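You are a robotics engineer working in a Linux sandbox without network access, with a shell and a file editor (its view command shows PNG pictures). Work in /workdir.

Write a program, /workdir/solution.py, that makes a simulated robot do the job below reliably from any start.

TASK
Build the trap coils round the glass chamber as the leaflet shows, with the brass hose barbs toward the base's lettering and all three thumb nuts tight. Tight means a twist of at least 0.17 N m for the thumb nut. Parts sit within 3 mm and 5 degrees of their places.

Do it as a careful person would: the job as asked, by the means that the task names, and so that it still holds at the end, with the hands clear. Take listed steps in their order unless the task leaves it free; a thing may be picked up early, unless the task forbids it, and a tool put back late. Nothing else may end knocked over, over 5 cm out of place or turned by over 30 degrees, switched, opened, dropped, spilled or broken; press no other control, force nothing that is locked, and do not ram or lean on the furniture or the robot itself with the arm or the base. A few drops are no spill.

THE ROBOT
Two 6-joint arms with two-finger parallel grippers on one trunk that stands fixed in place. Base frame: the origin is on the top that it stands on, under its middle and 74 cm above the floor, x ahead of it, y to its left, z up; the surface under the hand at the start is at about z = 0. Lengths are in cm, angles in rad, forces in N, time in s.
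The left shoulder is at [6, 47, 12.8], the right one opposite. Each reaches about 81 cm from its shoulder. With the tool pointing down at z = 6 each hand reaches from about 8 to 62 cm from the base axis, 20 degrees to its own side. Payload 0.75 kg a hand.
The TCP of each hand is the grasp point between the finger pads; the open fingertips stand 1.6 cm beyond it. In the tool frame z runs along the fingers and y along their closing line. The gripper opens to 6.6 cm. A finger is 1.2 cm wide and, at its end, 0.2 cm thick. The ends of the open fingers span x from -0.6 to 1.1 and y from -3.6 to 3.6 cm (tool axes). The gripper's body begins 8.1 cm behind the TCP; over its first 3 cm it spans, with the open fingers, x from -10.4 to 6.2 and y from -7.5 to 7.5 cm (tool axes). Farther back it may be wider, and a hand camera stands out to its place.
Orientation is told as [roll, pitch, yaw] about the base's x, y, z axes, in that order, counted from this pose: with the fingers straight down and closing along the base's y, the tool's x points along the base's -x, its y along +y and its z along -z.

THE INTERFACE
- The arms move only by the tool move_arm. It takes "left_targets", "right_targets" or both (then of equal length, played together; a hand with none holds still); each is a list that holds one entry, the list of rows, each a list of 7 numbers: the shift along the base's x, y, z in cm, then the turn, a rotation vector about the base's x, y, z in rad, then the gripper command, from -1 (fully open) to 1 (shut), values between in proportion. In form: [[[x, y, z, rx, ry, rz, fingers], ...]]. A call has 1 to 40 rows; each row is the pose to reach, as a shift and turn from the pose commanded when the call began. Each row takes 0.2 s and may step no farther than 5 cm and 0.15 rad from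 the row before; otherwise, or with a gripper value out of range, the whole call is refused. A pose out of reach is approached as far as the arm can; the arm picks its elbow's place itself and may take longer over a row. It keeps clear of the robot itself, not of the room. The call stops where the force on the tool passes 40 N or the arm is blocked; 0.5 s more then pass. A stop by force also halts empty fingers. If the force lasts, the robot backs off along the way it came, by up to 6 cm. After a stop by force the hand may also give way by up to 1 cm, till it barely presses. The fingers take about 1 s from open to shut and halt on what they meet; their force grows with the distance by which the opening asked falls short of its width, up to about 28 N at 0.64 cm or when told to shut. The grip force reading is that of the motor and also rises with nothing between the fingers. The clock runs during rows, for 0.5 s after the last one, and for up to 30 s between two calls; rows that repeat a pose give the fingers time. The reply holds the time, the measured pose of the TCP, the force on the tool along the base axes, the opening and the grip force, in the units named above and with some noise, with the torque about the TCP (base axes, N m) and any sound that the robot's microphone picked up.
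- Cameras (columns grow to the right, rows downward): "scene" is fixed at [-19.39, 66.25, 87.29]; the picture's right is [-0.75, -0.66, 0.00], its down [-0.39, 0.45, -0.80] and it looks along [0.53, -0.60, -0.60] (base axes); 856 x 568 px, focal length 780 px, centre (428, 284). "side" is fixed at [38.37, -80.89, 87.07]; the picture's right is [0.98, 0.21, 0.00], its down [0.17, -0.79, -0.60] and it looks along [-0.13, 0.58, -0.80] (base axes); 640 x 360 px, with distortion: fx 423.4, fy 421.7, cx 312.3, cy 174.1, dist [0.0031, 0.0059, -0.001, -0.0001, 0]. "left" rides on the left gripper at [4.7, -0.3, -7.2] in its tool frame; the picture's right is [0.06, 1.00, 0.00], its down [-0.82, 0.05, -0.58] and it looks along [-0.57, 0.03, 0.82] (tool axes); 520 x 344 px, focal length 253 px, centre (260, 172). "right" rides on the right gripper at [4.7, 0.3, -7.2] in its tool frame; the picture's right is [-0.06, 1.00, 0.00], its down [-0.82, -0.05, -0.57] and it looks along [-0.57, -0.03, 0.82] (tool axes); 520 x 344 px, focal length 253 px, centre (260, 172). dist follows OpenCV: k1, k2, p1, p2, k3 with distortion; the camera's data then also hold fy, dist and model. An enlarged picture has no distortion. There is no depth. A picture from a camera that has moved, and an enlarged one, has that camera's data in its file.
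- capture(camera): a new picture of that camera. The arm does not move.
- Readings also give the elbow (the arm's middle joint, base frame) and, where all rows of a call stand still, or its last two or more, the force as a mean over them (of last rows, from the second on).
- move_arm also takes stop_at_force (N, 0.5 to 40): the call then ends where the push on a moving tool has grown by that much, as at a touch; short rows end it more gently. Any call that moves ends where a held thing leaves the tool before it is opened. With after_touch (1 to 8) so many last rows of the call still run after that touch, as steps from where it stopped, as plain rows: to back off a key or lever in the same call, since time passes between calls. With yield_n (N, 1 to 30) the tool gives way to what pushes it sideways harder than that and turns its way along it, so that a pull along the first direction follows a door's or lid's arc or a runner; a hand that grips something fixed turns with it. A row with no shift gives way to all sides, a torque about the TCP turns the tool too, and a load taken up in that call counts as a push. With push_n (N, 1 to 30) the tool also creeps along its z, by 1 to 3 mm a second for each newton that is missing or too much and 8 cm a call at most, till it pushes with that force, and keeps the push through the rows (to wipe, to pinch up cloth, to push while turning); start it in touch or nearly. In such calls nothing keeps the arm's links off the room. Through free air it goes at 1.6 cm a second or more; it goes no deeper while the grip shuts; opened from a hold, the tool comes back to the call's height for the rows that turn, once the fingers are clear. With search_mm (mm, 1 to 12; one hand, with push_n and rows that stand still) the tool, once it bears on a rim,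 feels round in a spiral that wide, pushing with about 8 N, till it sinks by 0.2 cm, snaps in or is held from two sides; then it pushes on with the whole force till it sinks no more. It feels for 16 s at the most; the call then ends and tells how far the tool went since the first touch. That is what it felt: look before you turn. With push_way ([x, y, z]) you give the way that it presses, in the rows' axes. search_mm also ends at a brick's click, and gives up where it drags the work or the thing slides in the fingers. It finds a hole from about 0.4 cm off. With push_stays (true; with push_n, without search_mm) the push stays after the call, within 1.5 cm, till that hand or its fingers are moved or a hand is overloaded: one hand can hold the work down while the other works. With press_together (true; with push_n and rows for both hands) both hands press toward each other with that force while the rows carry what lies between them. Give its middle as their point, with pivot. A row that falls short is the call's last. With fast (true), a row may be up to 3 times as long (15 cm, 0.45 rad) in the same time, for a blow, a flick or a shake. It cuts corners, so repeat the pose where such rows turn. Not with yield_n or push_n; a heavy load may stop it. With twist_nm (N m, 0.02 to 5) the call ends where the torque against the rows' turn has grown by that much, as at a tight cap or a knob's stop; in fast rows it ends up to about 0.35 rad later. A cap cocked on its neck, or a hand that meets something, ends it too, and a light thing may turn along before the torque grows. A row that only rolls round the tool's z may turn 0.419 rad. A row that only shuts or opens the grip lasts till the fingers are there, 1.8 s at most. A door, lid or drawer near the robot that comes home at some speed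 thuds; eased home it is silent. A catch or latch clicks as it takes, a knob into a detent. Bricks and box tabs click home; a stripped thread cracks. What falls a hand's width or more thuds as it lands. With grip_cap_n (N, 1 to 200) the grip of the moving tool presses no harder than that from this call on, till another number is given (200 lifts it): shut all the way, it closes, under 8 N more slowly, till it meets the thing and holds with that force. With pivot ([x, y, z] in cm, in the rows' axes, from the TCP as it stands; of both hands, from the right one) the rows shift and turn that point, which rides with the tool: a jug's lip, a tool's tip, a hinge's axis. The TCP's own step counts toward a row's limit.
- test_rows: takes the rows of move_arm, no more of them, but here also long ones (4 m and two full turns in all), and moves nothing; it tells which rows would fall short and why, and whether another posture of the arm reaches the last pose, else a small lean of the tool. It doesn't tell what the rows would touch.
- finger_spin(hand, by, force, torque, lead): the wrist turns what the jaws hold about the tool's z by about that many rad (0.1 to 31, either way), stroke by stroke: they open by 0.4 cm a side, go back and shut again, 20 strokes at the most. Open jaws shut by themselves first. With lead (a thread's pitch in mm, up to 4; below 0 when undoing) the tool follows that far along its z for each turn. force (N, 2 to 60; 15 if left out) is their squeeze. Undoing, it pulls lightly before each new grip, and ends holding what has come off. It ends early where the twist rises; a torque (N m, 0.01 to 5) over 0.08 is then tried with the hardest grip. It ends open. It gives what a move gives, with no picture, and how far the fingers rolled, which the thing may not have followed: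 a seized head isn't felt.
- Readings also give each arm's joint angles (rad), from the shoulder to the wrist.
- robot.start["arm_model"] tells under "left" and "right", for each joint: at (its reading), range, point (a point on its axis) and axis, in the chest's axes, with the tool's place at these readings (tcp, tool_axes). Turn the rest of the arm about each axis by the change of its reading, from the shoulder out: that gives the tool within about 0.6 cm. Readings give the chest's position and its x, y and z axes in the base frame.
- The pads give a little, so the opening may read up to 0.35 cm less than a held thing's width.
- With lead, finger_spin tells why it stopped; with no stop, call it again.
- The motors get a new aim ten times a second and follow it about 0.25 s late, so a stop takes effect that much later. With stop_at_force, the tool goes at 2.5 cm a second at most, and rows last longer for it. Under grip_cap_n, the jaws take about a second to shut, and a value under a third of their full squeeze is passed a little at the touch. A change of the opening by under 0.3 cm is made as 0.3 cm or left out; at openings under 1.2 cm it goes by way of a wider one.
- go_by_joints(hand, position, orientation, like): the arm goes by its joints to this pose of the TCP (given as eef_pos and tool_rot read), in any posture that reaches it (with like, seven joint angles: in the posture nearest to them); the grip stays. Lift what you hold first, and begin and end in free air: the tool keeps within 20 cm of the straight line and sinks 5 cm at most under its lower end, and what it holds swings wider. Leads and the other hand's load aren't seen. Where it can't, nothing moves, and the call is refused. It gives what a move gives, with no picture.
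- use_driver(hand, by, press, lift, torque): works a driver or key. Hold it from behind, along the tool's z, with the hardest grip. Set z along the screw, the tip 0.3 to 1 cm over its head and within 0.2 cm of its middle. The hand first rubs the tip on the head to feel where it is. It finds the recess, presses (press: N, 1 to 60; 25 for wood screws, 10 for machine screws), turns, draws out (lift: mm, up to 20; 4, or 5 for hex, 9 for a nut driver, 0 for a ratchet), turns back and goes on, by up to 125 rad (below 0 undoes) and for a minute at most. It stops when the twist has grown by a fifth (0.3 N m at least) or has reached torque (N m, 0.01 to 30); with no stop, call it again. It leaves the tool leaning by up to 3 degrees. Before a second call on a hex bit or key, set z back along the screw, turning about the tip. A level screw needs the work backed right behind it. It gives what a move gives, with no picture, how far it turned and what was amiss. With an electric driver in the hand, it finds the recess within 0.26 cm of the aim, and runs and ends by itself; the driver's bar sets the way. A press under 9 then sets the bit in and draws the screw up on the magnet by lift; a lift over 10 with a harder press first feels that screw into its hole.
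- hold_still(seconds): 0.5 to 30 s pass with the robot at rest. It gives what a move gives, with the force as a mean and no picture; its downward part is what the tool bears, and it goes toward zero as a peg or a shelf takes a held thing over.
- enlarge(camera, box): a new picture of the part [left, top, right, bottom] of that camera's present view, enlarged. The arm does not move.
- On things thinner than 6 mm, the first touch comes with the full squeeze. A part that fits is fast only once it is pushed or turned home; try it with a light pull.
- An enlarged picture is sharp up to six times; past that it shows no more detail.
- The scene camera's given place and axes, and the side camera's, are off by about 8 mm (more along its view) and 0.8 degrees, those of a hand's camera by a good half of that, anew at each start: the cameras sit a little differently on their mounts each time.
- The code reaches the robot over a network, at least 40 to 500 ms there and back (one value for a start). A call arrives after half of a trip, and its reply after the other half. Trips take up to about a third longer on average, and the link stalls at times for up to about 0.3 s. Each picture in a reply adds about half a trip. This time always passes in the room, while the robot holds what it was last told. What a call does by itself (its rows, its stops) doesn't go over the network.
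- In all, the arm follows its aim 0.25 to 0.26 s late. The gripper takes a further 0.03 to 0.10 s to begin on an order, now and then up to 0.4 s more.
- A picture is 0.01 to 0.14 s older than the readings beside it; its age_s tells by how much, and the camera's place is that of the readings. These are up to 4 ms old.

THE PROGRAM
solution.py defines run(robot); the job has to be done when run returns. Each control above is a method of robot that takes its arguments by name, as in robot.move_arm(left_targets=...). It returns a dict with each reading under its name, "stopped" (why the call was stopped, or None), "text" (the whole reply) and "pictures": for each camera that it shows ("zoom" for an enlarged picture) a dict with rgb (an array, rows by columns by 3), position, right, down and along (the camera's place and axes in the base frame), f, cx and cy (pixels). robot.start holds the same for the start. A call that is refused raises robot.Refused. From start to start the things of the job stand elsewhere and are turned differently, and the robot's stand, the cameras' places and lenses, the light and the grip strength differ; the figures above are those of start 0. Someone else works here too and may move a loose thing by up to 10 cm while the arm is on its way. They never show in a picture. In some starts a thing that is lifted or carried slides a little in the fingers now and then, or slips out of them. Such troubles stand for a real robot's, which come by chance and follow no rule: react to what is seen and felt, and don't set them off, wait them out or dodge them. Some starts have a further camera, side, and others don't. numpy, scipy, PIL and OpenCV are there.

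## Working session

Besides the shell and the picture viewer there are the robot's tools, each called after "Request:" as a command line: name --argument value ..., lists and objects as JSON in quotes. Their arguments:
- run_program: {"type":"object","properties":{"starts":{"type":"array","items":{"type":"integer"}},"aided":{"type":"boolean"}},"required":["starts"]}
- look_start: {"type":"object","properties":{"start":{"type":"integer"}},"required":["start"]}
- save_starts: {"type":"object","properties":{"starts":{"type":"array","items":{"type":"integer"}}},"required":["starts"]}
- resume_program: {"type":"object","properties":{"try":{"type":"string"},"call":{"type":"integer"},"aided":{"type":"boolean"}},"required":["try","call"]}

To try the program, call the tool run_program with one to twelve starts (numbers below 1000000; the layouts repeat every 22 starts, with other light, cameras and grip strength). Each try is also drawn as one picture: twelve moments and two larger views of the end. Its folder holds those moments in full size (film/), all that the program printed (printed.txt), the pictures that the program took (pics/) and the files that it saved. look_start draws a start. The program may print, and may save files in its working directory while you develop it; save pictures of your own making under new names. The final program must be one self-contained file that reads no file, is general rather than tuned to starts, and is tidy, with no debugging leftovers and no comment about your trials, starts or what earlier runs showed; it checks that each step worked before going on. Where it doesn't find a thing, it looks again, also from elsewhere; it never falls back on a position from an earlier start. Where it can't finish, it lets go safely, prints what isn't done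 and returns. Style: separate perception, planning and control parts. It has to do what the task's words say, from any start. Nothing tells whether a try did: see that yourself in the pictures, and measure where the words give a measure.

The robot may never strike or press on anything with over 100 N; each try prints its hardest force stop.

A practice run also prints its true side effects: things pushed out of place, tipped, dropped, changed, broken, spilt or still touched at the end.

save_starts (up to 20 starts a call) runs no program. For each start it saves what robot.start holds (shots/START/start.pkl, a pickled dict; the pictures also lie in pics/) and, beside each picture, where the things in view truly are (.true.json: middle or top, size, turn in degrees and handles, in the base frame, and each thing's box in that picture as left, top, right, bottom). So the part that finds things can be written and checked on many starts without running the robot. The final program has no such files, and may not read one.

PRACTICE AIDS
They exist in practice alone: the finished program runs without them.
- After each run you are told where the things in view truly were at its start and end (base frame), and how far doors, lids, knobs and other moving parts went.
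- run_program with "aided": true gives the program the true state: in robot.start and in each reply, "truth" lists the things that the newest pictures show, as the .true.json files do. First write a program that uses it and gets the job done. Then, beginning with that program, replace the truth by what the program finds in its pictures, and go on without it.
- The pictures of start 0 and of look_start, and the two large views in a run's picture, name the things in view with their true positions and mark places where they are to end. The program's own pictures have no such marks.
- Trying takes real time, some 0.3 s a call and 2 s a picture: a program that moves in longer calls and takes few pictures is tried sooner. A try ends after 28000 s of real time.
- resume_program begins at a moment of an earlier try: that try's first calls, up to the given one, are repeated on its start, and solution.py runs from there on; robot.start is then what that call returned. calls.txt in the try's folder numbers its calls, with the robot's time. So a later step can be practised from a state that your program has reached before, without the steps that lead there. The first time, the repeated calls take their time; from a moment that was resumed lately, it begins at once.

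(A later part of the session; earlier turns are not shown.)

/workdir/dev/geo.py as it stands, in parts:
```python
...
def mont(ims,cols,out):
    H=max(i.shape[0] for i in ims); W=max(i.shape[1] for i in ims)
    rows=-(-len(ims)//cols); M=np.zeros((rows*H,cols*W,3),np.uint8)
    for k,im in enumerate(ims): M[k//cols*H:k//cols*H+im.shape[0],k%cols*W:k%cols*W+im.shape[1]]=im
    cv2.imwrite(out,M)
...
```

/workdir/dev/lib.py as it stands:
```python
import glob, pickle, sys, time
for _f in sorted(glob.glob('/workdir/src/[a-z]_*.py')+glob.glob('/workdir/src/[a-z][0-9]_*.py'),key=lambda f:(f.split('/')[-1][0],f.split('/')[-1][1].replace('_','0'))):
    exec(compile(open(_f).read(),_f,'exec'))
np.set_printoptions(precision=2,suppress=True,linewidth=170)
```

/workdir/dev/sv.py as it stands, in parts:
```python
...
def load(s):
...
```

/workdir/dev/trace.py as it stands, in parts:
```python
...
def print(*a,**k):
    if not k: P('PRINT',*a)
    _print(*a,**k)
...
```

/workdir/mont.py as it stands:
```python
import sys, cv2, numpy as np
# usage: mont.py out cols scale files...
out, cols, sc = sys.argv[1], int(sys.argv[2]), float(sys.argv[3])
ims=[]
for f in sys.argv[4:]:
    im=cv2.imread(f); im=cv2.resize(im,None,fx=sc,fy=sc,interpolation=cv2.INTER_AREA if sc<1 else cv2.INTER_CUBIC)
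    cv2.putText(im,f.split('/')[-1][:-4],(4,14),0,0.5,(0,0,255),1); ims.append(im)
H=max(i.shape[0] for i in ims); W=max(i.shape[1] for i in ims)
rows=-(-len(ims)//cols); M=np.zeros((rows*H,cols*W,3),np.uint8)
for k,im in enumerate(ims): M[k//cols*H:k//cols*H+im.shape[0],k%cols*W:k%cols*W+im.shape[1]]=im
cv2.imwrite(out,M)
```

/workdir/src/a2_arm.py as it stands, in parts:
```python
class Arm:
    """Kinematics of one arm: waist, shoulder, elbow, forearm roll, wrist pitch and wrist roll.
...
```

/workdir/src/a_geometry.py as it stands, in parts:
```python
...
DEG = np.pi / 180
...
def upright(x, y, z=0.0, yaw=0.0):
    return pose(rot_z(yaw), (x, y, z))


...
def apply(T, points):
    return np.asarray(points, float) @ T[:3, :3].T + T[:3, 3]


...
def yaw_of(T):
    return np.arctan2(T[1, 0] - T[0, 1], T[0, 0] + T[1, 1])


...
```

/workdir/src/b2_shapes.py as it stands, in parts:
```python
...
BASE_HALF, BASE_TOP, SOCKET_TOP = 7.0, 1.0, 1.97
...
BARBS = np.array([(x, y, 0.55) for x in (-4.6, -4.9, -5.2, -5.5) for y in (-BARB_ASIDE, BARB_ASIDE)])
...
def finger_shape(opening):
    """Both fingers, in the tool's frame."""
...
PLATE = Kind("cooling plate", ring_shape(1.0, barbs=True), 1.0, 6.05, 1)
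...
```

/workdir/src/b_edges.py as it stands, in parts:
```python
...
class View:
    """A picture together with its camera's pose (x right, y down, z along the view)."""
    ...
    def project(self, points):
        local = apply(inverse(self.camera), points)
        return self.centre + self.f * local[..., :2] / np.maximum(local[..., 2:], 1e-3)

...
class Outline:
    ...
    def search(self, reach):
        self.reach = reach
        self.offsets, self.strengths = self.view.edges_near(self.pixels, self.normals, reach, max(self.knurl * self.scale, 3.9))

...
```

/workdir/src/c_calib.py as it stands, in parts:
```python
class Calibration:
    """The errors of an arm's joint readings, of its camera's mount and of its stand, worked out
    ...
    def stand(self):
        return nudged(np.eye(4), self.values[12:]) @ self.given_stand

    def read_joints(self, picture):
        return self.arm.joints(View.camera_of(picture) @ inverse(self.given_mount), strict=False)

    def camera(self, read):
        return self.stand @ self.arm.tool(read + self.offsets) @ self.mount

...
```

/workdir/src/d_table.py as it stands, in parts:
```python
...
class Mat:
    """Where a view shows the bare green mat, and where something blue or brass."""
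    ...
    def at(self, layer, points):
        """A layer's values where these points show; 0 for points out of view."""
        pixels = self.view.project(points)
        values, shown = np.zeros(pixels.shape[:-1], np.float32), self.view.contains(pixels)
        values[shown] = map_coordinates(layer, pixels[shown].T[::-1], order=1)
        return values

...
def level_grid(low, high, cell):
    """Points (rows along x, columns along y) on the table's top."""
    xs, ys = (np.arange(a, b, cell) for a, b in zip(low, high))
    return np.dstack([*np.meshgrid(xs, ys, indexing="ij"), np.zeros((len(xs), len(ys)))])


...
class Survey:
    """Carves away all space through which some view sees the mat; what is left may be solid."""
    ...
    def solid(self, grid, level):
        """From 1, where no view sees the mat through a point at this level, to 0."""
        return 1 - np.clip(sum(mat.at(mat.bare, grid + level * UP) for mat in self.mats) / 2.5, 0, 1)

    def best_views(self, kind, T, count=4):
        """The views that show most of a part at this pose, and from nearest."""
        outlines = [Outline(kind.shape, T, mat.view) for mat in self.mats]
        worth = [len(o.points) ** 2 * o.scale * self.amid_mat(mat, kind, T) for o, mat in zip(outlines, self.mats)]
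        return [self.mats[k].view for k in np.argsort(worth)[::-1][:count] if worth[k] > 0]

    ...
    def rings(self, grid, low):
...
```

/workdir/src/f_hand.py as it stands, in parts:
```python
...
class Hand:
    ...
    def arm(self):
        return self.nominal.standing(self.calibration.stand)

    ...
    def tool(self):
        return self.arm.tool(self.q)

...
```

```bash
cd /workdir; awk -F'[][]' '$2>=995 && $2<=1120' runs/021_start10/out.txt | cut -c1-150; python3 mont.py /tmp/m.png 3 1 runs/021_start6/d046_loc.jpg runs/021_start6/d047_loc.jpg runs/021_start6/d051_stk.jpg runs/021_start10/d050_held.jpg runs/021_start10/d051_held.jpg runs/021_start10/d053_held.jpg; echo; python3 - <<'EOF'
import re,glob
for f in sorted(glob.glob('/workdir/runs/021_*/out.txt')+glob.glob('/workdir/runs/019_*/out.txt')):
    first=False
    for l in open(f):
        if 'TAKE' in l: kind=l.split('[')[1].split('TAKE')[1]; first=True
        m=re.search(r'held (\S+) (\d+) \[(.*?)\] \[(.*?)\]',l)
        if m:
            r=[float(x) for x in m[3].split()]; t=[float(x) for x in m[4].split()]
            if max(map(abs,t))>(.25 if first else .12) or max(map(abs,r))>2.5 or float(m[1])<.56: print(f.split('/')[-2],kind,'first' if first else '',l[:95].strip())
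            first=False
EOF
```

```text
[995]   held 0.48 226 [-1.5   0.83  0.82] [ 0.08 -0.08 -0.51] at [-22.16   1.68   1.48] tilt 1.8 w 1.92 d53
[995] PRINT upper coil: the coil does not sit in the fingers as it should
[995] BACK_OFF left
[995] BACK_OFF right
[995] SET_DOWN right
[1000]   held 0.54 234 [-0.57  0.51  0.79] [ 0.07 -0.05 -0.59] at [-22.     1.94   1.27] tilt 0.8 w 1.92 d54
[1005]   push miss [-0.67  0.03 -0.01] [-0.07 -0.17 -0.21] F [-1.2, -1.0, -0.4]
[1010]   locate 0.80 299 [-21.95   2.19   0.02] moved [-0.02  0.02] -0.2 d55
[1024]   stacked 0.17 329 [ 0.   -0.    1.18] z 8.58 tilt 0.6 d56
[1024] LOOK_ROUND right
[1095] MAP thu0.91[  1. -26.] thu0.89[  6. -30.] coi0.86[-22.   2.] thu0.83[ 12. -23.] coo0.82[-12.  21.]
[1095] TAKE right coil [-21.98   2.14] cost 0.01 lean 0 part in tool [0.25 3.15 2.3 ] q [ 70.  15. 117.  -0.  48.  12.] end [0.   0.   7.55]
[1111]   locate 0.82 346 [-21.94   2.2    0.02] moved [0.04 0.06] -0.0 d57
[1115]   locate 0.74 303 [-21.94   2.21   0.04] moved [0.01 0.01] 0.1 d58

019_start0  right cooling plate   [164]   held 0.77 282 [ 1.3   3.52 -0.5 ] [-0.05  0.02  0.02] at [-0.02  0.04 11.4 ] tilt 4.3 w
019_start0  right coil  first [210]   held 0.73 258 [0.17 0.53 3.77] [ 0.12 -0.    0.04] at [ 3.55 16.51  2.79] tilt 0.6 w 1.
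019_start0  right spacer   [363]   held 0.97 101 [ 0.23  0.03 -0.  ] [ 0.01  0.01 -0.35] at [-2.7   4.66 13.2 ] tilt 0.6 w
019_start0  right spacer   [694]   held 0.98 88 [ 0.06  0.59 -0.  ] [ 0.06 -0.01 -0.15] at [-2.61 -4.48 10.98] tilt 0.2 w
019_start0  right thumb nut   [918]   held 0.77 126 [-0.62 -0.73 -0.  ] [-0.07  0.02  0.15] at [ 5.12 -0.13 13.5 ] tilt 1.2 w
019_start1  right spacer   [389]   held 0.68 88 [-2.26 -0.09 -0.  ] [ 0.01 -0.13  0.05] at [-2.46 -4.52 13.43] tilt 2.2 w
019_start1  right thumb nut   [728]   held 0.44 130 [ 0.63  1.65 -0.  ] [-0.03  0.    0.02] at [-2.8   4.39 13.19] tilt 2.0 w
019_start1  right thumb nut   [851]   held 0.53 127 [-1.14  0.29  0.  ] [ 0.01 -0.01 -0.01] at [-2.49  4.38 13.33] tilt 1.3 w
019_start1  right thumb nut   [857]   held 0.53 127 [0.45 0.49 0.  ] [-0.03  0.01  0.07] at [-2.59  4.49 11.07] tilt 1.7 w 2.
021_start10  right coil  first [450]   held 0.72 177 [-0.24 -0.45 -3.44] [-0.07  0.15  0.02] at [ 5.79 14.05  2.7 ] tilt 0.9 w
021_start10  right glass chamber   [520]   held 0.82 164 [ 0.54  0.57 -0.  ] [-0.08  0.07 -0.3 ] at [0.03 0.11 5.04] tilt 0.9 w 1.
021_start10  right coil   [981]   held 0.44 221 [-2.06  0.54  0.73] [ 0.09 -0.13 -0.43] at [-0.08 -0.05 12.74] tilt 2.0 w
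021_start10  right coil   [990]   held 0.46 225 [-2.14  1.41  0.89] [ 0.06 -0.1  -0.48] at [-22.05   2.     1.5 ] tilt 2.
021_start10  right coil   [995]   held 0.48 226 [-1.5   0.83  0.82] [ 0.08 -0.08 -0.51] at [-22.16   1.68   1.48] tilt 1.
021_start10  right coil   [1000]   held 0.54 234 [-0.57  0.51  0.79] [ 0.07 -0.05 -0.59] at [-22.     1.94   1.27] tilt 0
021_start11  right coil  first [221]   held 0.78 198 [-0.03  0.96  2.54] [0.16 0.05 0.01] at [-19.41   4.45   3.78] tilt 0.7 w
021_start11  right glass chamber  first [279]   held 0.52 158 [ 1.85 -2.5   0.  ] [0.26 0.16 0.09] at [11.36  9.93  4.02] tilt 2.9 w 1.
021_start11  right glass chamber   [290]   held 0.89 161 [-1.15  2.49 -0.  ] [-0.15  0.01 -0.03] at [-0.26 -0.14  5.22] tilt 3.1 w
021_start11  right coil  first [490]   held 0.76 191 [0.32 0.49 4.3 ] [ 0.31 -0.1  -0.01] at [  5.17 -35.14   3.85] tilt 0.7 w
021_start12  right glass chamber  first [286]   held 0.70 164 [ 0.67 -2.12  0.  ] [0.4  0.08 0.01] at [13.41  0.73  3.75] tilt 1.8 w 1.
021_start12  right glass chamber   [298]   held 0.82 162 [ 0.1   1.68 -0.  ] [-0.21  0.03  0.04] at [-0.1  -0.01  5.29] tilt 1.4 w
021_start12  right thumb nut  first [967]   held 0.84 140 [-0.69 -2.83  0.  ] [-0.01 -0.07 -0.09] at [-13.87 -26.5    4.03] tilt 3.
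021_start13  right coil  first [449]   held 0.72 241 [0.18 0.33 3.77] [ 0.2  -0.04 -0.02] at [ 7.8  24.87  2.59] tilt 0.9 w 1.
021_start3  right coil  first [207]   held 0.67 207 [-0.77 -0.61 -4.3 ] [0.04 0.04 0.03] at [ 6.22 13.9   2.98] tilt 0.8 w 1.
021_start4  right coil  first [209]   held 0.65 204 [-0.71 -2.45 -2.56] [-0.02  0.19 -0.05] at [ 8.25 14.15  2.8 ] tilt 1.5 w
021_start4  right spacer   [399]   held 0.90 104 [0.1  0.44 0.  ] [ 0.09  0.01 -0.13] at [-2.62 -4.48 10.83] tilt 0.2 w 1.
021_start5  right spacer   [512]   held 0.97 94 [ 0.02  0.71 -0.  ] [ 0.06  0.01 -0.15] at [-2.57  4.47 13.07] tilt 0.9 w
021_start5  right spacer   [570]   held 0.85 86 [-0.18 -0.47 -0.  ] [-0.06 -0.01  0.14] at [-2.64 -4.45 13.41] tilt 0.5 w
021_start5  right spacer   [581]   held 0.88 86 [-0.05  0.53  0.  ] [ 0.06 -0.   -0.16] at [-2.53 -4.41 10.97] tilt 0.5 w
021_start5  right thumb nut  first [1180]   held 0.96 142 [-0.92 -4.   -0.  ] [ 0.02  0.02 -0.15] at [13.36  1.96  3.34] tilt 4.1
021_start6  right glass chamber  first [385]   held 0.50 180 [ 0.3 -2.3 -0. ] [0.17 0.13 0.02] at [ -7.05 -13.85   4.22] tilt 3.3 w 1.
021_start6  right thumb nut  first [912]   held 0.85 140 [-0.93 -2.51 -0.  ] [ 0.   -0.02 -0.02] at [-15.08 -29.24   4.2 ] tilt 3.
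021_start7  right coil  first [238]   held 0.73 229 [-0.84 -0.5  -2.91] [0.06 0.04 0.09] at [ 5.83 21.78  2.66] tilt 0.7 w 1.
021_start7  right glass chamber   [324]   held 0.63 173 [ 0.09  3.97 -0.  ] [-0.34  0.02 -0.05] at [0.07 0.16 1.75] tilt 3.1 w 1.
021_start7  right glass chamber   [327]   held 0.62 172 [-0.44  1.43 -0.  ] [-0.23 -0.06  0.09] at [-0.01 -0.05  3.02] tilt 4.7 w
021_start7  right coil  first [538]   held 0.77 279 [0.15 0.05 3.11] [ 0.28 -0.01  0.05] at [ 13.55 -33.29   3.53] tilt 0.7 w
021_start8  right cooling plate  first [164]   held 0.90 269 [ 0.85 -0.24  2.74] [-0.14 -0.14  0.04] at [-15.66  10.4    3.84] tilt 0.
021_start8  right glass chamber   [291]   held 0.79 169 [ 0.73  0.12 -0.  ] [-0.02  0.08 -0.23] at [0.03 0.12 5.18] tilt 1.0 w 1.
021_start8  right spacer   [332]   held 0.85 100 [-0.06 -0.91 -0.  ] [-0.07  0.    0.15] at [ 5.16 -0.14 13.36] tilt 0.8 w
021_start9  right coil  first [678]   held 0.82 145 [ 0.78  2.11 -4.17] [-0.22 -0.02  0.03] at [  3.25 -34.68   3.71] tilt 2.
```

View /tmp/m.png

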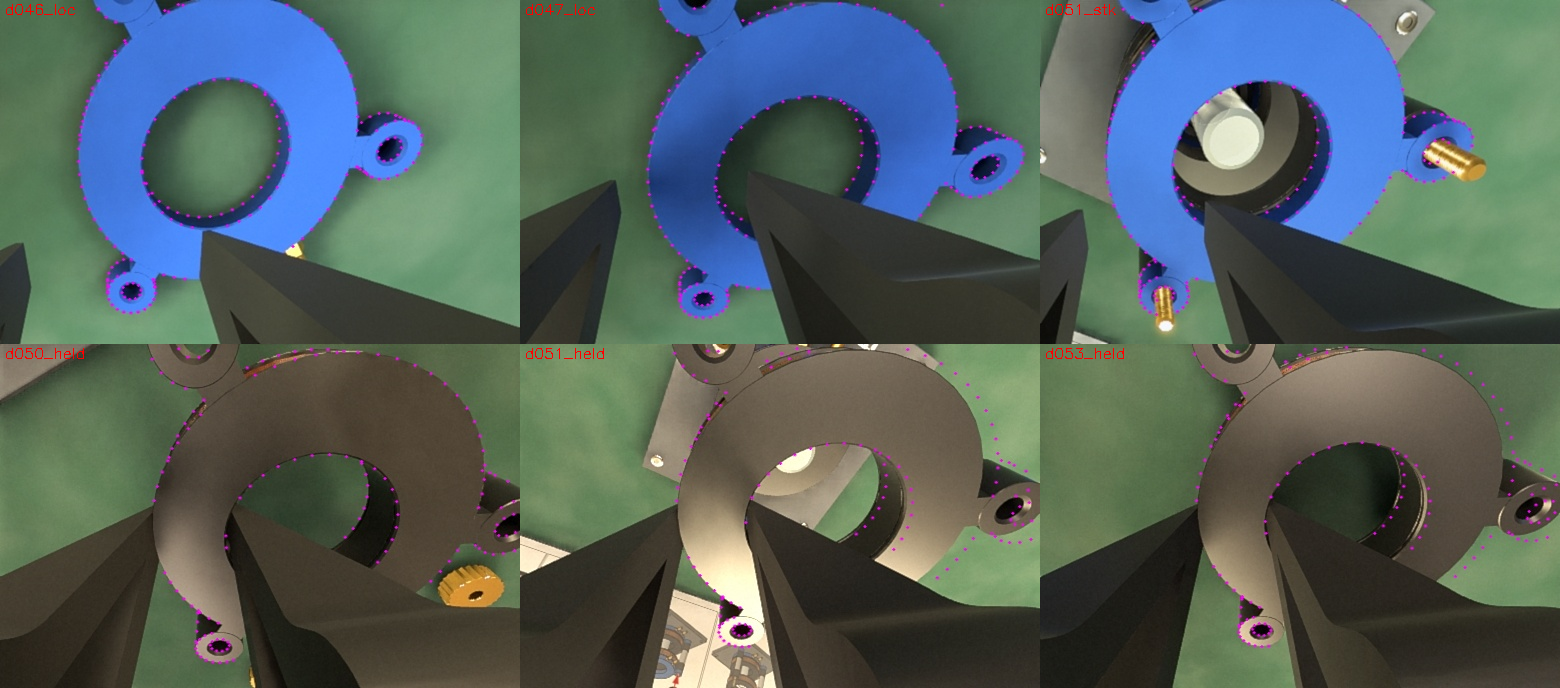

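```bash
cd /workdir; cat > dev/rv.py <<'EOF'
# replay helpers: views of an earlier run from its pictures
exec(open('/workdir/dev/geo.py').read())
import json,os,re
def pic(f):
    d=json.load(open(f[:-4]+'.json')); d['rgb']=cv2.imread(f)[...,::-1]; return d
class Run:
    def __init__(s,name,side='right'):
        s.dir=f'/workdir/runs/{name}'; s.n=int(name.split('start')[1]); S=pickle.load(open(s.dir+'/state.pkl','rb'))
        s.start=S['start'] if 'start' in S else pickle.load(open(f'/workdir/shots/{s.n}/start.pkl','rb'))
        s.arm=Arm(s.start,side); s.cal=Calibration(s.arm,s.start,S['stand']); s.cal.values=S['values'][side=='left']
        s.files=sorted(glob.glob(s.dir+'/pics/*.png'),key=lambda f:int(os.path.basename(f).split('_')[0]))
        s.no=[int(os.path.basename(f).split('_')[0]) for f in s.files]
        s.time={int(l.split()[0]):float(l.split()[1]) for l in open(s.dir+'/calls.txt') if l.split()[0].isdigit()}; s.time[0]=0
        s.log=open(s.dir+'/out.txt').read().split('\n')
    def view(s,f,width=6.6):
        p=pic(f); v=View(p); v.read=s.cal.read_joints(p); v.camera=s.cal.camera(v.read); v.tool=s.cal.stand@s.arm.tool(v.read+s.cal.offsets)
        v.blockers=[(finger_shape(width),v.tool,.1)]; v.file=f; return v
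    def between(s,t0,t1,kind='right',width=6.6): return [s.view(f,width) for f,n in zip(s.files,s.no) if n and t0<=s.time[n]<=t1 and f.endswith(kind+'.png')]
    def pair(s,t,width):
        k=[i for i,(f,n) in enumerate(zip(s.files,s.no)) if f.endswith('zoom.png') and s.time[n]<=t+.6][-1]
        return [s.view(s.files[k-1],width),s.view(s.files[k],width)]
    def survey(s):
        t=[float(l[1:].split(']')[0]) for l in s.log if ' MAP' in l][1]; return s.between(0,t+.6)
EOF
cat > /tmp/t.py <<'EOF'
exec(open('/workdir/dev/rv.py').read())
ims=[]
for n in range(2,14):
    r=Run(f'021_start{n}'); vs=r.survey(); S=Survey(vs)
    grid = level_grid((-S.REACH,) * 2, (S.REACH,) * 2, S.CELL); low=S.solid(grid,.5); low[np.abs(grid).max(axis=2) < BASE_HALF + 0.1] = 0
    for p in S.rings(grid,low):
        if p.kind is PLATE:
            poses=[p.T@upright(0,0,0,k*120*DEG) for k in range(3)]; B=np.array([apply(P,BARBS) for P in poses])
            print(n,p.T[:2,3].round(),'brass',sum(m.at(m.brass,B).mean(1) for m in S.mats),'bare',sum(m.at(m.bare,B).mean(1) for m in S.mats),'solid',S.solid(B,0).mean(1))
            if n==6 and p.T[1,3]<0:
                for v in S.best_views(PLATE,p.T,3):
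                    c=v.project(p.T[:3,3]).astype(int); im=v.rgb.copy(); m=Mat(v); im2=im.copy(); im2[m.brass>0]=(255,0,0)
                    for i in(im,im2): ims.append(cv2.resize(cv2.getRectSubPix(i,(130,130),tuple(map(float,c))),None,fx=2,fy=2)[...,::-1])
mont(ims,6,'/tmp/m.png')
EOF
python3 /tmp/t.py
```

```text
Traceback (most recent call last):
  File "/tmp/t.py", line 4, in <module>
    r=Run(f'021_start{n}'); vs=r.survey(); S=Survey(vs)
                               ~~~~~~~~^^
  File "<string>", line 23, in survey
  File "<string>", line 18, in between
KeyError: 793
```

View /tmp/m.png

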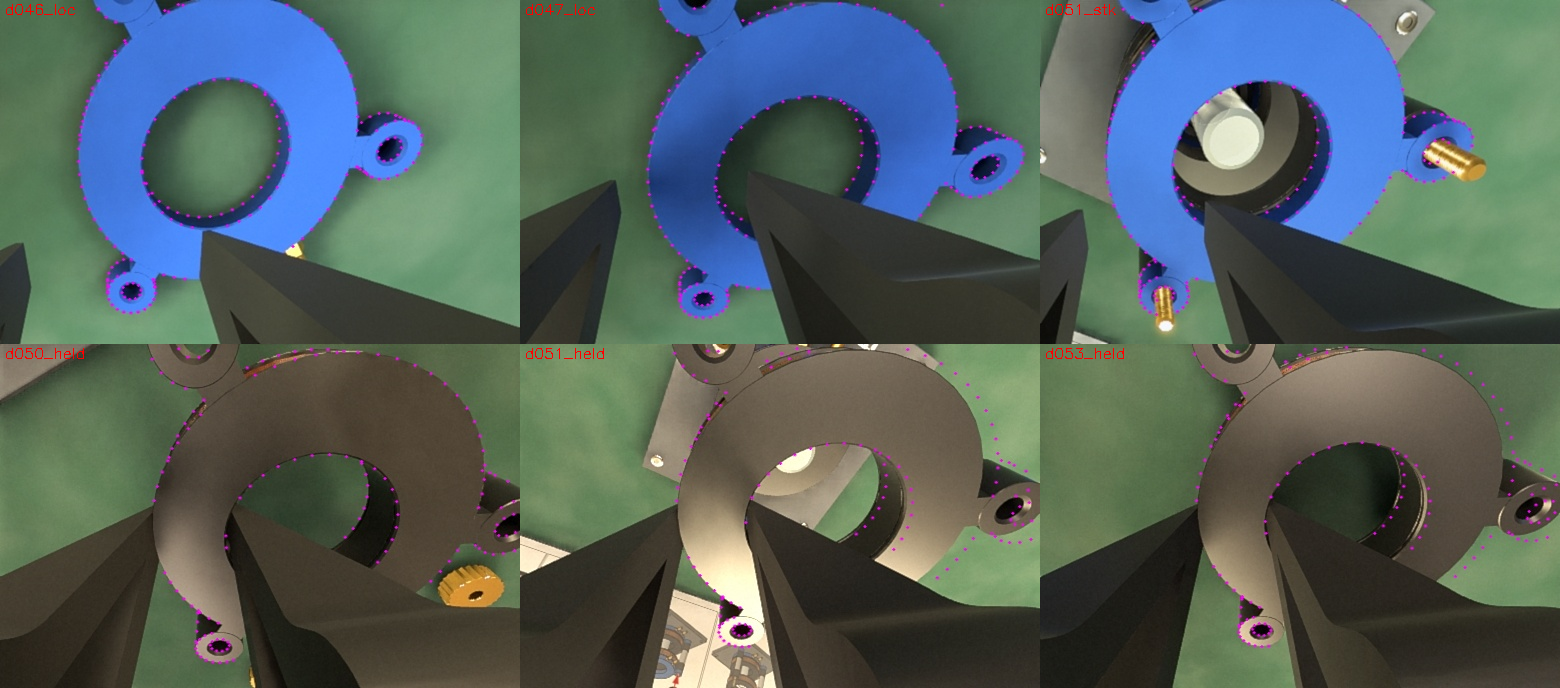

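```bash
cd /workdir; head -12 runs/021_start2/calls.txt | tr '\n' ';'; echo; ls runs/021_start2/pics/*.png | head -14 | sed 's#.*/##' | tr '\n' ' '; echo; tail -3 runs/021_start2/calls.txt; ls runs/021_start2/pics/*.png | tail -2; tail -1 runs/021_start2/out.txt; grep -c "capture\|enlarge" runs/021_start2/calls.txt;  ls runs/021_start2/pics/*.png | wc -l
```

```text
1 1.7 s move_arm;2 4.4 s move_arm;3 4.8 s capture;4 7.8 s move_arm;5 8.2 s capture;6 12.5 s move_arm;7 12.9 s capture;8 15.9 s move_arm;9 16.3 s capture;10 22.6 s move_arm;11 23.0 s capture;12 27.7 s move_arm;
000_left.png 000_right.png 000_scene.png 000_side.png 003_right.png 006_right.png 008_right.png 011_right.png 014_right.png 017_right.png 020_right.png 022_right.png 025_right.png 028_right.png 
781 1707.9 s move_arm
782 1710.8 s move_arm
783 1714.7 s move_arm
runs/021_start2/pics/833_right.png
runs/021_start2/pics/834_zoom.png
[1715] END calls 783 cpu 67
284
288
```

```bash
cd /workdir; python3 - <<'EOF'
s=open('dev/rv.py').read()
s=s.replace("""        s.no=[int(os.path.basename(f).split('_')[0]) for f in s.files]
""","""        s.files=[f for f in s.files if not os.path.basename(f).startswith('000')]
        s.no=[int(l.split()[0]) for l in open(s.dir+'/calls.txt') if 'capture' in l or 'enlarge' in l]
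""")
open('dev/rv.py','w').write(s)
EOF
python3 /tmp/t.py
```

```text
2 [-10.  17.] brass [6.57 0.   0.  ] bare [ 0.   12.98  7.81] solid [1. 0. 0.]
2 [-21.  -8.] brass [2.98 0.   0.  ] bare [0.   5.18 4.93] solid [1.   0.   0.02]
3 [-10. -19.] brass [3.47 0.   0.02] bare [0.   9.79 9.73] solid [1. 0. 0.]
3 [-22.   5.] brass [3.63 0.   0.  ] bare [ 0.   12.31  8.67] solid [1. 0. 0.]
4 [-5. 16.] brass [6.45 1.58 0.05] bare [ 0.   12.05 10.12] solid [1. 0. 0.]
4 [-12. -14.] brass [4.45 0.   0.  ] bare [ 0.    9.41 10.95] solid [1. 0. 0.]
5 [-11. -24.] brass [6.35 0.   0.  ] bare [ 0.    6.52 10.47] solid [1. 0. 0.]
5 [-15.  16.] brass [4.5  0.27 0.  ] bare [ 0.   10.44 12.67] solid [1. 0. 0.]
6 [-20.  -5.] brass [3.67 0.   0.  ] bare [ 0.    5.85 12.33] solid [1. 0. 0.]
6 [-18.  15.] brass [3.59 0.   0.  ] bare [ 0.   10.05  9.39] solid [1. 0. 0.]
7 [ -6. -28.] brass [3.74 0.   0.  ] bare [ 0.   10.41  5.7 ] solid [1. 0. 0.]
7 [-14.  20.] brass [3.53 0.   0.  ] bare [0.   9.06 6.68] solid [1. 0. 0.]
8 [-12. -14.] brass [5.71 0.   0.  ] bare [0.   9.3  8.98] solid [1. 0. 0.]
8 [-16.  11.] brass [6.9  0.24 0.19] bare [ 0.   13.    6.13] solid [1. 0. 0.]
9 [-17. -13.] brass [3.09 0.   0.  ] bare [0.   8.29 5.65] solid [1. 0. 0.]
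9 [-17.  24.] brass [5.14 0.   0.  ] bare [0.   5.73 9.7 ] solid [1. 0. 0.]
10 [-17.  -4.] brass [2.73 0.   0.  ] bare [ 0.    7.99 13.7 ] solid [1. 0. 0.]
10 [-12.  21.] brass [2.07 0.   0.  ] bare [ 0.   10.64  7.47] solid [1. 0. 0.]
11 [-18. -14.] brass [2.15 0.   0.  ] bare [ 0.   10.98  5.25] solid [1. 0. 0.]
11 [-10.  21.] brass [1.89 0.52 0.  ] bare [ 0.   10.52  5.63] solid [1.   0.   0.01]
12 [-5. 17.] brass [8.63 1.51 0.44] bare [ 0.   11.82  9.25] solid [1. 0. 0.]
12 [-17.  -4.] brass [2.98 0.   0.  ] bare [ 0.    5.68 12.09] solid [1. 0. 0.]
13 [-10.  13.] brass [6.19 0.   0.46] bare [ 0.   12.44 11.16] solid [1. 0. 0.]
13 [-13. -35.] brass [2.41 0.   0.  ] bare [0.   6.81 0.  ] solid [1. 0. 1.]
```

```bash
cd /workdir; cat > /tmp/t.py <<'EOF'
exec(open('/workdir/dev/rv.py').read())
r=Run('021_start6'); vs=r.between(172,244); print(len(vs)); S=Survey(vs)
grid = level_grid((-S.REACH,) * 2, (S.REACH,) * 2, S.CELL); low=S.solid(grid,.5); low[np.abs(grid).max(axis=2) < BASE_HALF + 0.1] = 0
old=by_barbs
def by_barbs(mats,T):
    B=np.array([apply(T@upright(0,0,0,k*120*DEG),BARBS) for k in range(3)]); print('  coarse',T[:2,3],yaw_of(T)/DEG,sum(m.at(m.brass,B).mean(1) for m in S.mats)); return old(mats,T)
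for p in S.rings(grid,low):
    if p.kind is PLATE:
        poses=[p.T@upright(0,0,0,k*120*DEG) for k in range(3)]; B=np.array([apply(P,BARBS) for P in poses])
        print(p.T[:2,3].round(),yaw_of(p.T)/DEG,'brass',sum(m.at(m.brass,B).mean(1) for m in S.mats),'bare',sum(m.at(m.bare,B).mean(1) for m in S.mats),'solid',S.solid(B,0).mean(1))
EOF
python3 /tmp/t.py; sed -n 14,22p runs/021_start6/out.txt | cut -c1-150
```

```text
15
  coarse [-21.4   7.2] 108.0 [0.   0.   1.08]
  coarse [-19.8  -5. ] 96.0 [0. 0. 0.]
[-21.   7.] -11.770959583297827 brass [1.09 0.   0.  ] bare [0.   4.49 4.97] solid [1. 0. 0.]
[-20.  -5.] 94.98980339547924 brass [0.   0.   0.03] bare [3.93 6.49 0.  ] solid [0. 0. 1.]
[140] TAKE right cooling plate [-18.3   15.28] cost 1.57 lean -12 part in tool [0.35 3.15 2.05] q [ 79.  30.  96. -13.  46.  57.] end [0.   0.   1.75]
[157]   locate 0.94 314 [-18.31  15.25   0.07] moved [-0.01 -0.03] 0.0 d1
[162]   locate 0.14 296 [-17.76  15.17   0.02] moved [ 0.55 -0.08] 0.1 d2
[162] PRINT lower cooling plate: the cooling plate is no longer where it was
[162] BACK_OFF left
[162] BACK_OFF right
[178]   stacked 0.21 342 [-0.02 -0.02 -0.24] z 0.76 tilt 0.4 d3
[178] LOOK_ROUND right
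[243] MAP spa0.92[13.  5.] coo0.88[-21.   7.] coi0.88[ 6. 18.] coo0.88[-20.  -5.] thu0.87[ -6. -25.] spa0.87[ 2. 28.] coi0.83[ 10. -14.] spa0.82[11. 2
```

```bash
cd /workdir; for s in 7 6 11; do grep -A11 "TAKE right glass" runs/021_start$s/out.txt | grep -v "sight\|ENTER\|CK\|TAKE right sp" | cut -c1-140; done; grep -h -A16 "TAKE right glass" runs/021_start7/out.txt | tail -5 | cut -c1-140
```

```text
[270] TAKE right glass chamber [-0.07 11.56] cost 0.09 lean 0 part in tool [0.2 0.  6.9] q [55. 41. 66. -0. 73. -5.] end [0.   0.   1.05]
[276]   locate 0.78 215 [-0.05 11.61  0.04] moved [0.02 0.05] 0.0 d13
[281]   locate 0.81 215 [-0.03 11.62  0.01] moved [0.02 0.01] -0.0 d14
[294]   held 0.67 170 [-0.1  -1.18 -0.  ] [ 0.14 -0.04 -0.02] at [ 0.14 11.81  3.91] tilt 1.5 w 1.9 d15
[300]   held 0.62 170 [ 0.74  0.02 -0.  ] [-0.02  0.09  0.03] at [-0.09  0.03  5.12] tilt 0.9 w 1.9 d16
[320]   settle True 12 [ 0.19  0.33 -0.27] [-0.05 -0.   -0.02]
[322]   push miss [-0.04  0.15  0.13] [-0.16 -0.36 -0.7 ] F [0.1, 3.0, 6.5]
[324]   push miss [-0.63  1.05 -0.14] [-0.24 -0.48 -0.68] F [-0.8, -0.1, 4.6]
[324]   held 0.63 173 [ 0.09  3.97 -0.  ] [-0.34  0.02 -0.05] at [0.07 0.16 1.75] tilt 3.1 w 1.9 d17
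[327]   held 0.62 172 [-0.44  1.43 -0.  ] [-0.23 -0.06  0.09] at [-0.01 -0.05  3.02] tilt 4.7 w 1.9 d18
[362] TAKE right glass chamber [ -7.51 -14.06] cost 0.09 lean 0 part in tool [0.2 0.  6.9] q [ 34.   1. 123.   0.  56.   4.] end [0.   0.   
[368]   locate 0.78 215 [ -7.49 -14.07   0.06] moved [ 0.02 -0.  ] -0.0 d16
[372]   locate 0.82 215 [ -7.49 -14.08   0.09] moved [-0.   -0.02] 0.0 d17
[385]   held 0.50 180 [ 0.3 -2.3 -0. ] [0.17 0.13 0.02] at [ -7.05 -13.85   4.22] tilt 3.3 w 1.93 d18
[391]   held 0.61 173 [0.51 0.66 0.  ] [-0.11  0.07  0.01] at [-0.15 -0.03  5.07] tilt 0.9 w 1.93 d19
[397]   push miss [ 0.38 -0.69  0.16] [ 0.   -0.03 -0.  ] F [-0.8, 0.4, -1.2]
[397]   held 0.74 163 [ 0.03 -0.46  0.  ] [-0.06  0.03  0.06] at [0.01 0.04 1.26] tilt 0.3 w 1.93 d20
[400]   slide miss [-0.06  0.08 -0.02] [-0.04 -0.04  0.02] F [1.8, 1.3, 0.6]
[405]   stacked 0.82 209 [0.07 0.03 0.05] z 1.05 tilt 0.4 d21
[253] TAKE right glass chamber [11.51 10.02] cost 0.28 lean 10 part in tool [-0.83  0.    6.86] q [  45.   51.   49.   -7.   72. -133.] end 
[262]   locate 0.73 211 [11.53 10.    0.07] moved [ 0.01 -0.02] 0.0 d13
[267]   locate 0.79 211 [11.54 10.    0.06] moved [0.01 0.01] 0.0 d14
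[279]   held 0.52 158 [ 1.85 -2.5   0.  ] [0.26 0.16 0.09] at [11.36  9.93  4.02] tilt 2.9 w 1.9 d15
[290]   held 0.89 161 [-1.15  2.49 -0.  ] [-0.15  0.01 -0.03] at [-0.26 -0.14  5.22] tilt 3.1 w 1.9 d16
[302]   settle True 6 [ 0.06 -0.19 -0.37] [ 0.03  0.03 -0.01]
[304]   push miss [ 0.7  -0.93  0.07] [ 0.04 -0.03  0.  ] F [-2.8, -1.9, -2.7]
[304]   held 0.83 164 [-0.18 -0.6   0.  ] [ 0.08 -0.03 -0.01] at [ 0.04 -0.    1.15] tilt 1.0 w 1.9 d17
[309]   stacked 0.80 207 [ 0.07 -0.03  0.09] z 1.09 tilt 1.0 d18
[327]   sight 0.79 79 [-0.02  0.01 -0.04] [0.02 0.02 0.01] tip [0.02 0.03 0.01]
[336]   push miss [ 0.53 -0.63  0.14] [ 0.   -0.06 -0.01] F [-0.3, 1.3, -0.4]
[336]   held 0.80 160 [-0.33 -0.37  0.  ] [-0.01 -0.03  0.04] at [0.05 0.04 1.19] tilt 0.5 w 1.9 d19
[341]   stacked 0.81 203 [0.06 0.05 0.06] z 1.06 tilt 0.5 d20
[341] CK 165 spacer 1
```

```bash
cd /workdir; python3 mont.py /tmp/m.png 3 1 runs/021_start7/d01[679]_held.jpg runs/021_start6/d018_held.jpg runs/021_start11/d01[56]_held.jpg
```

```text
(no output)
```

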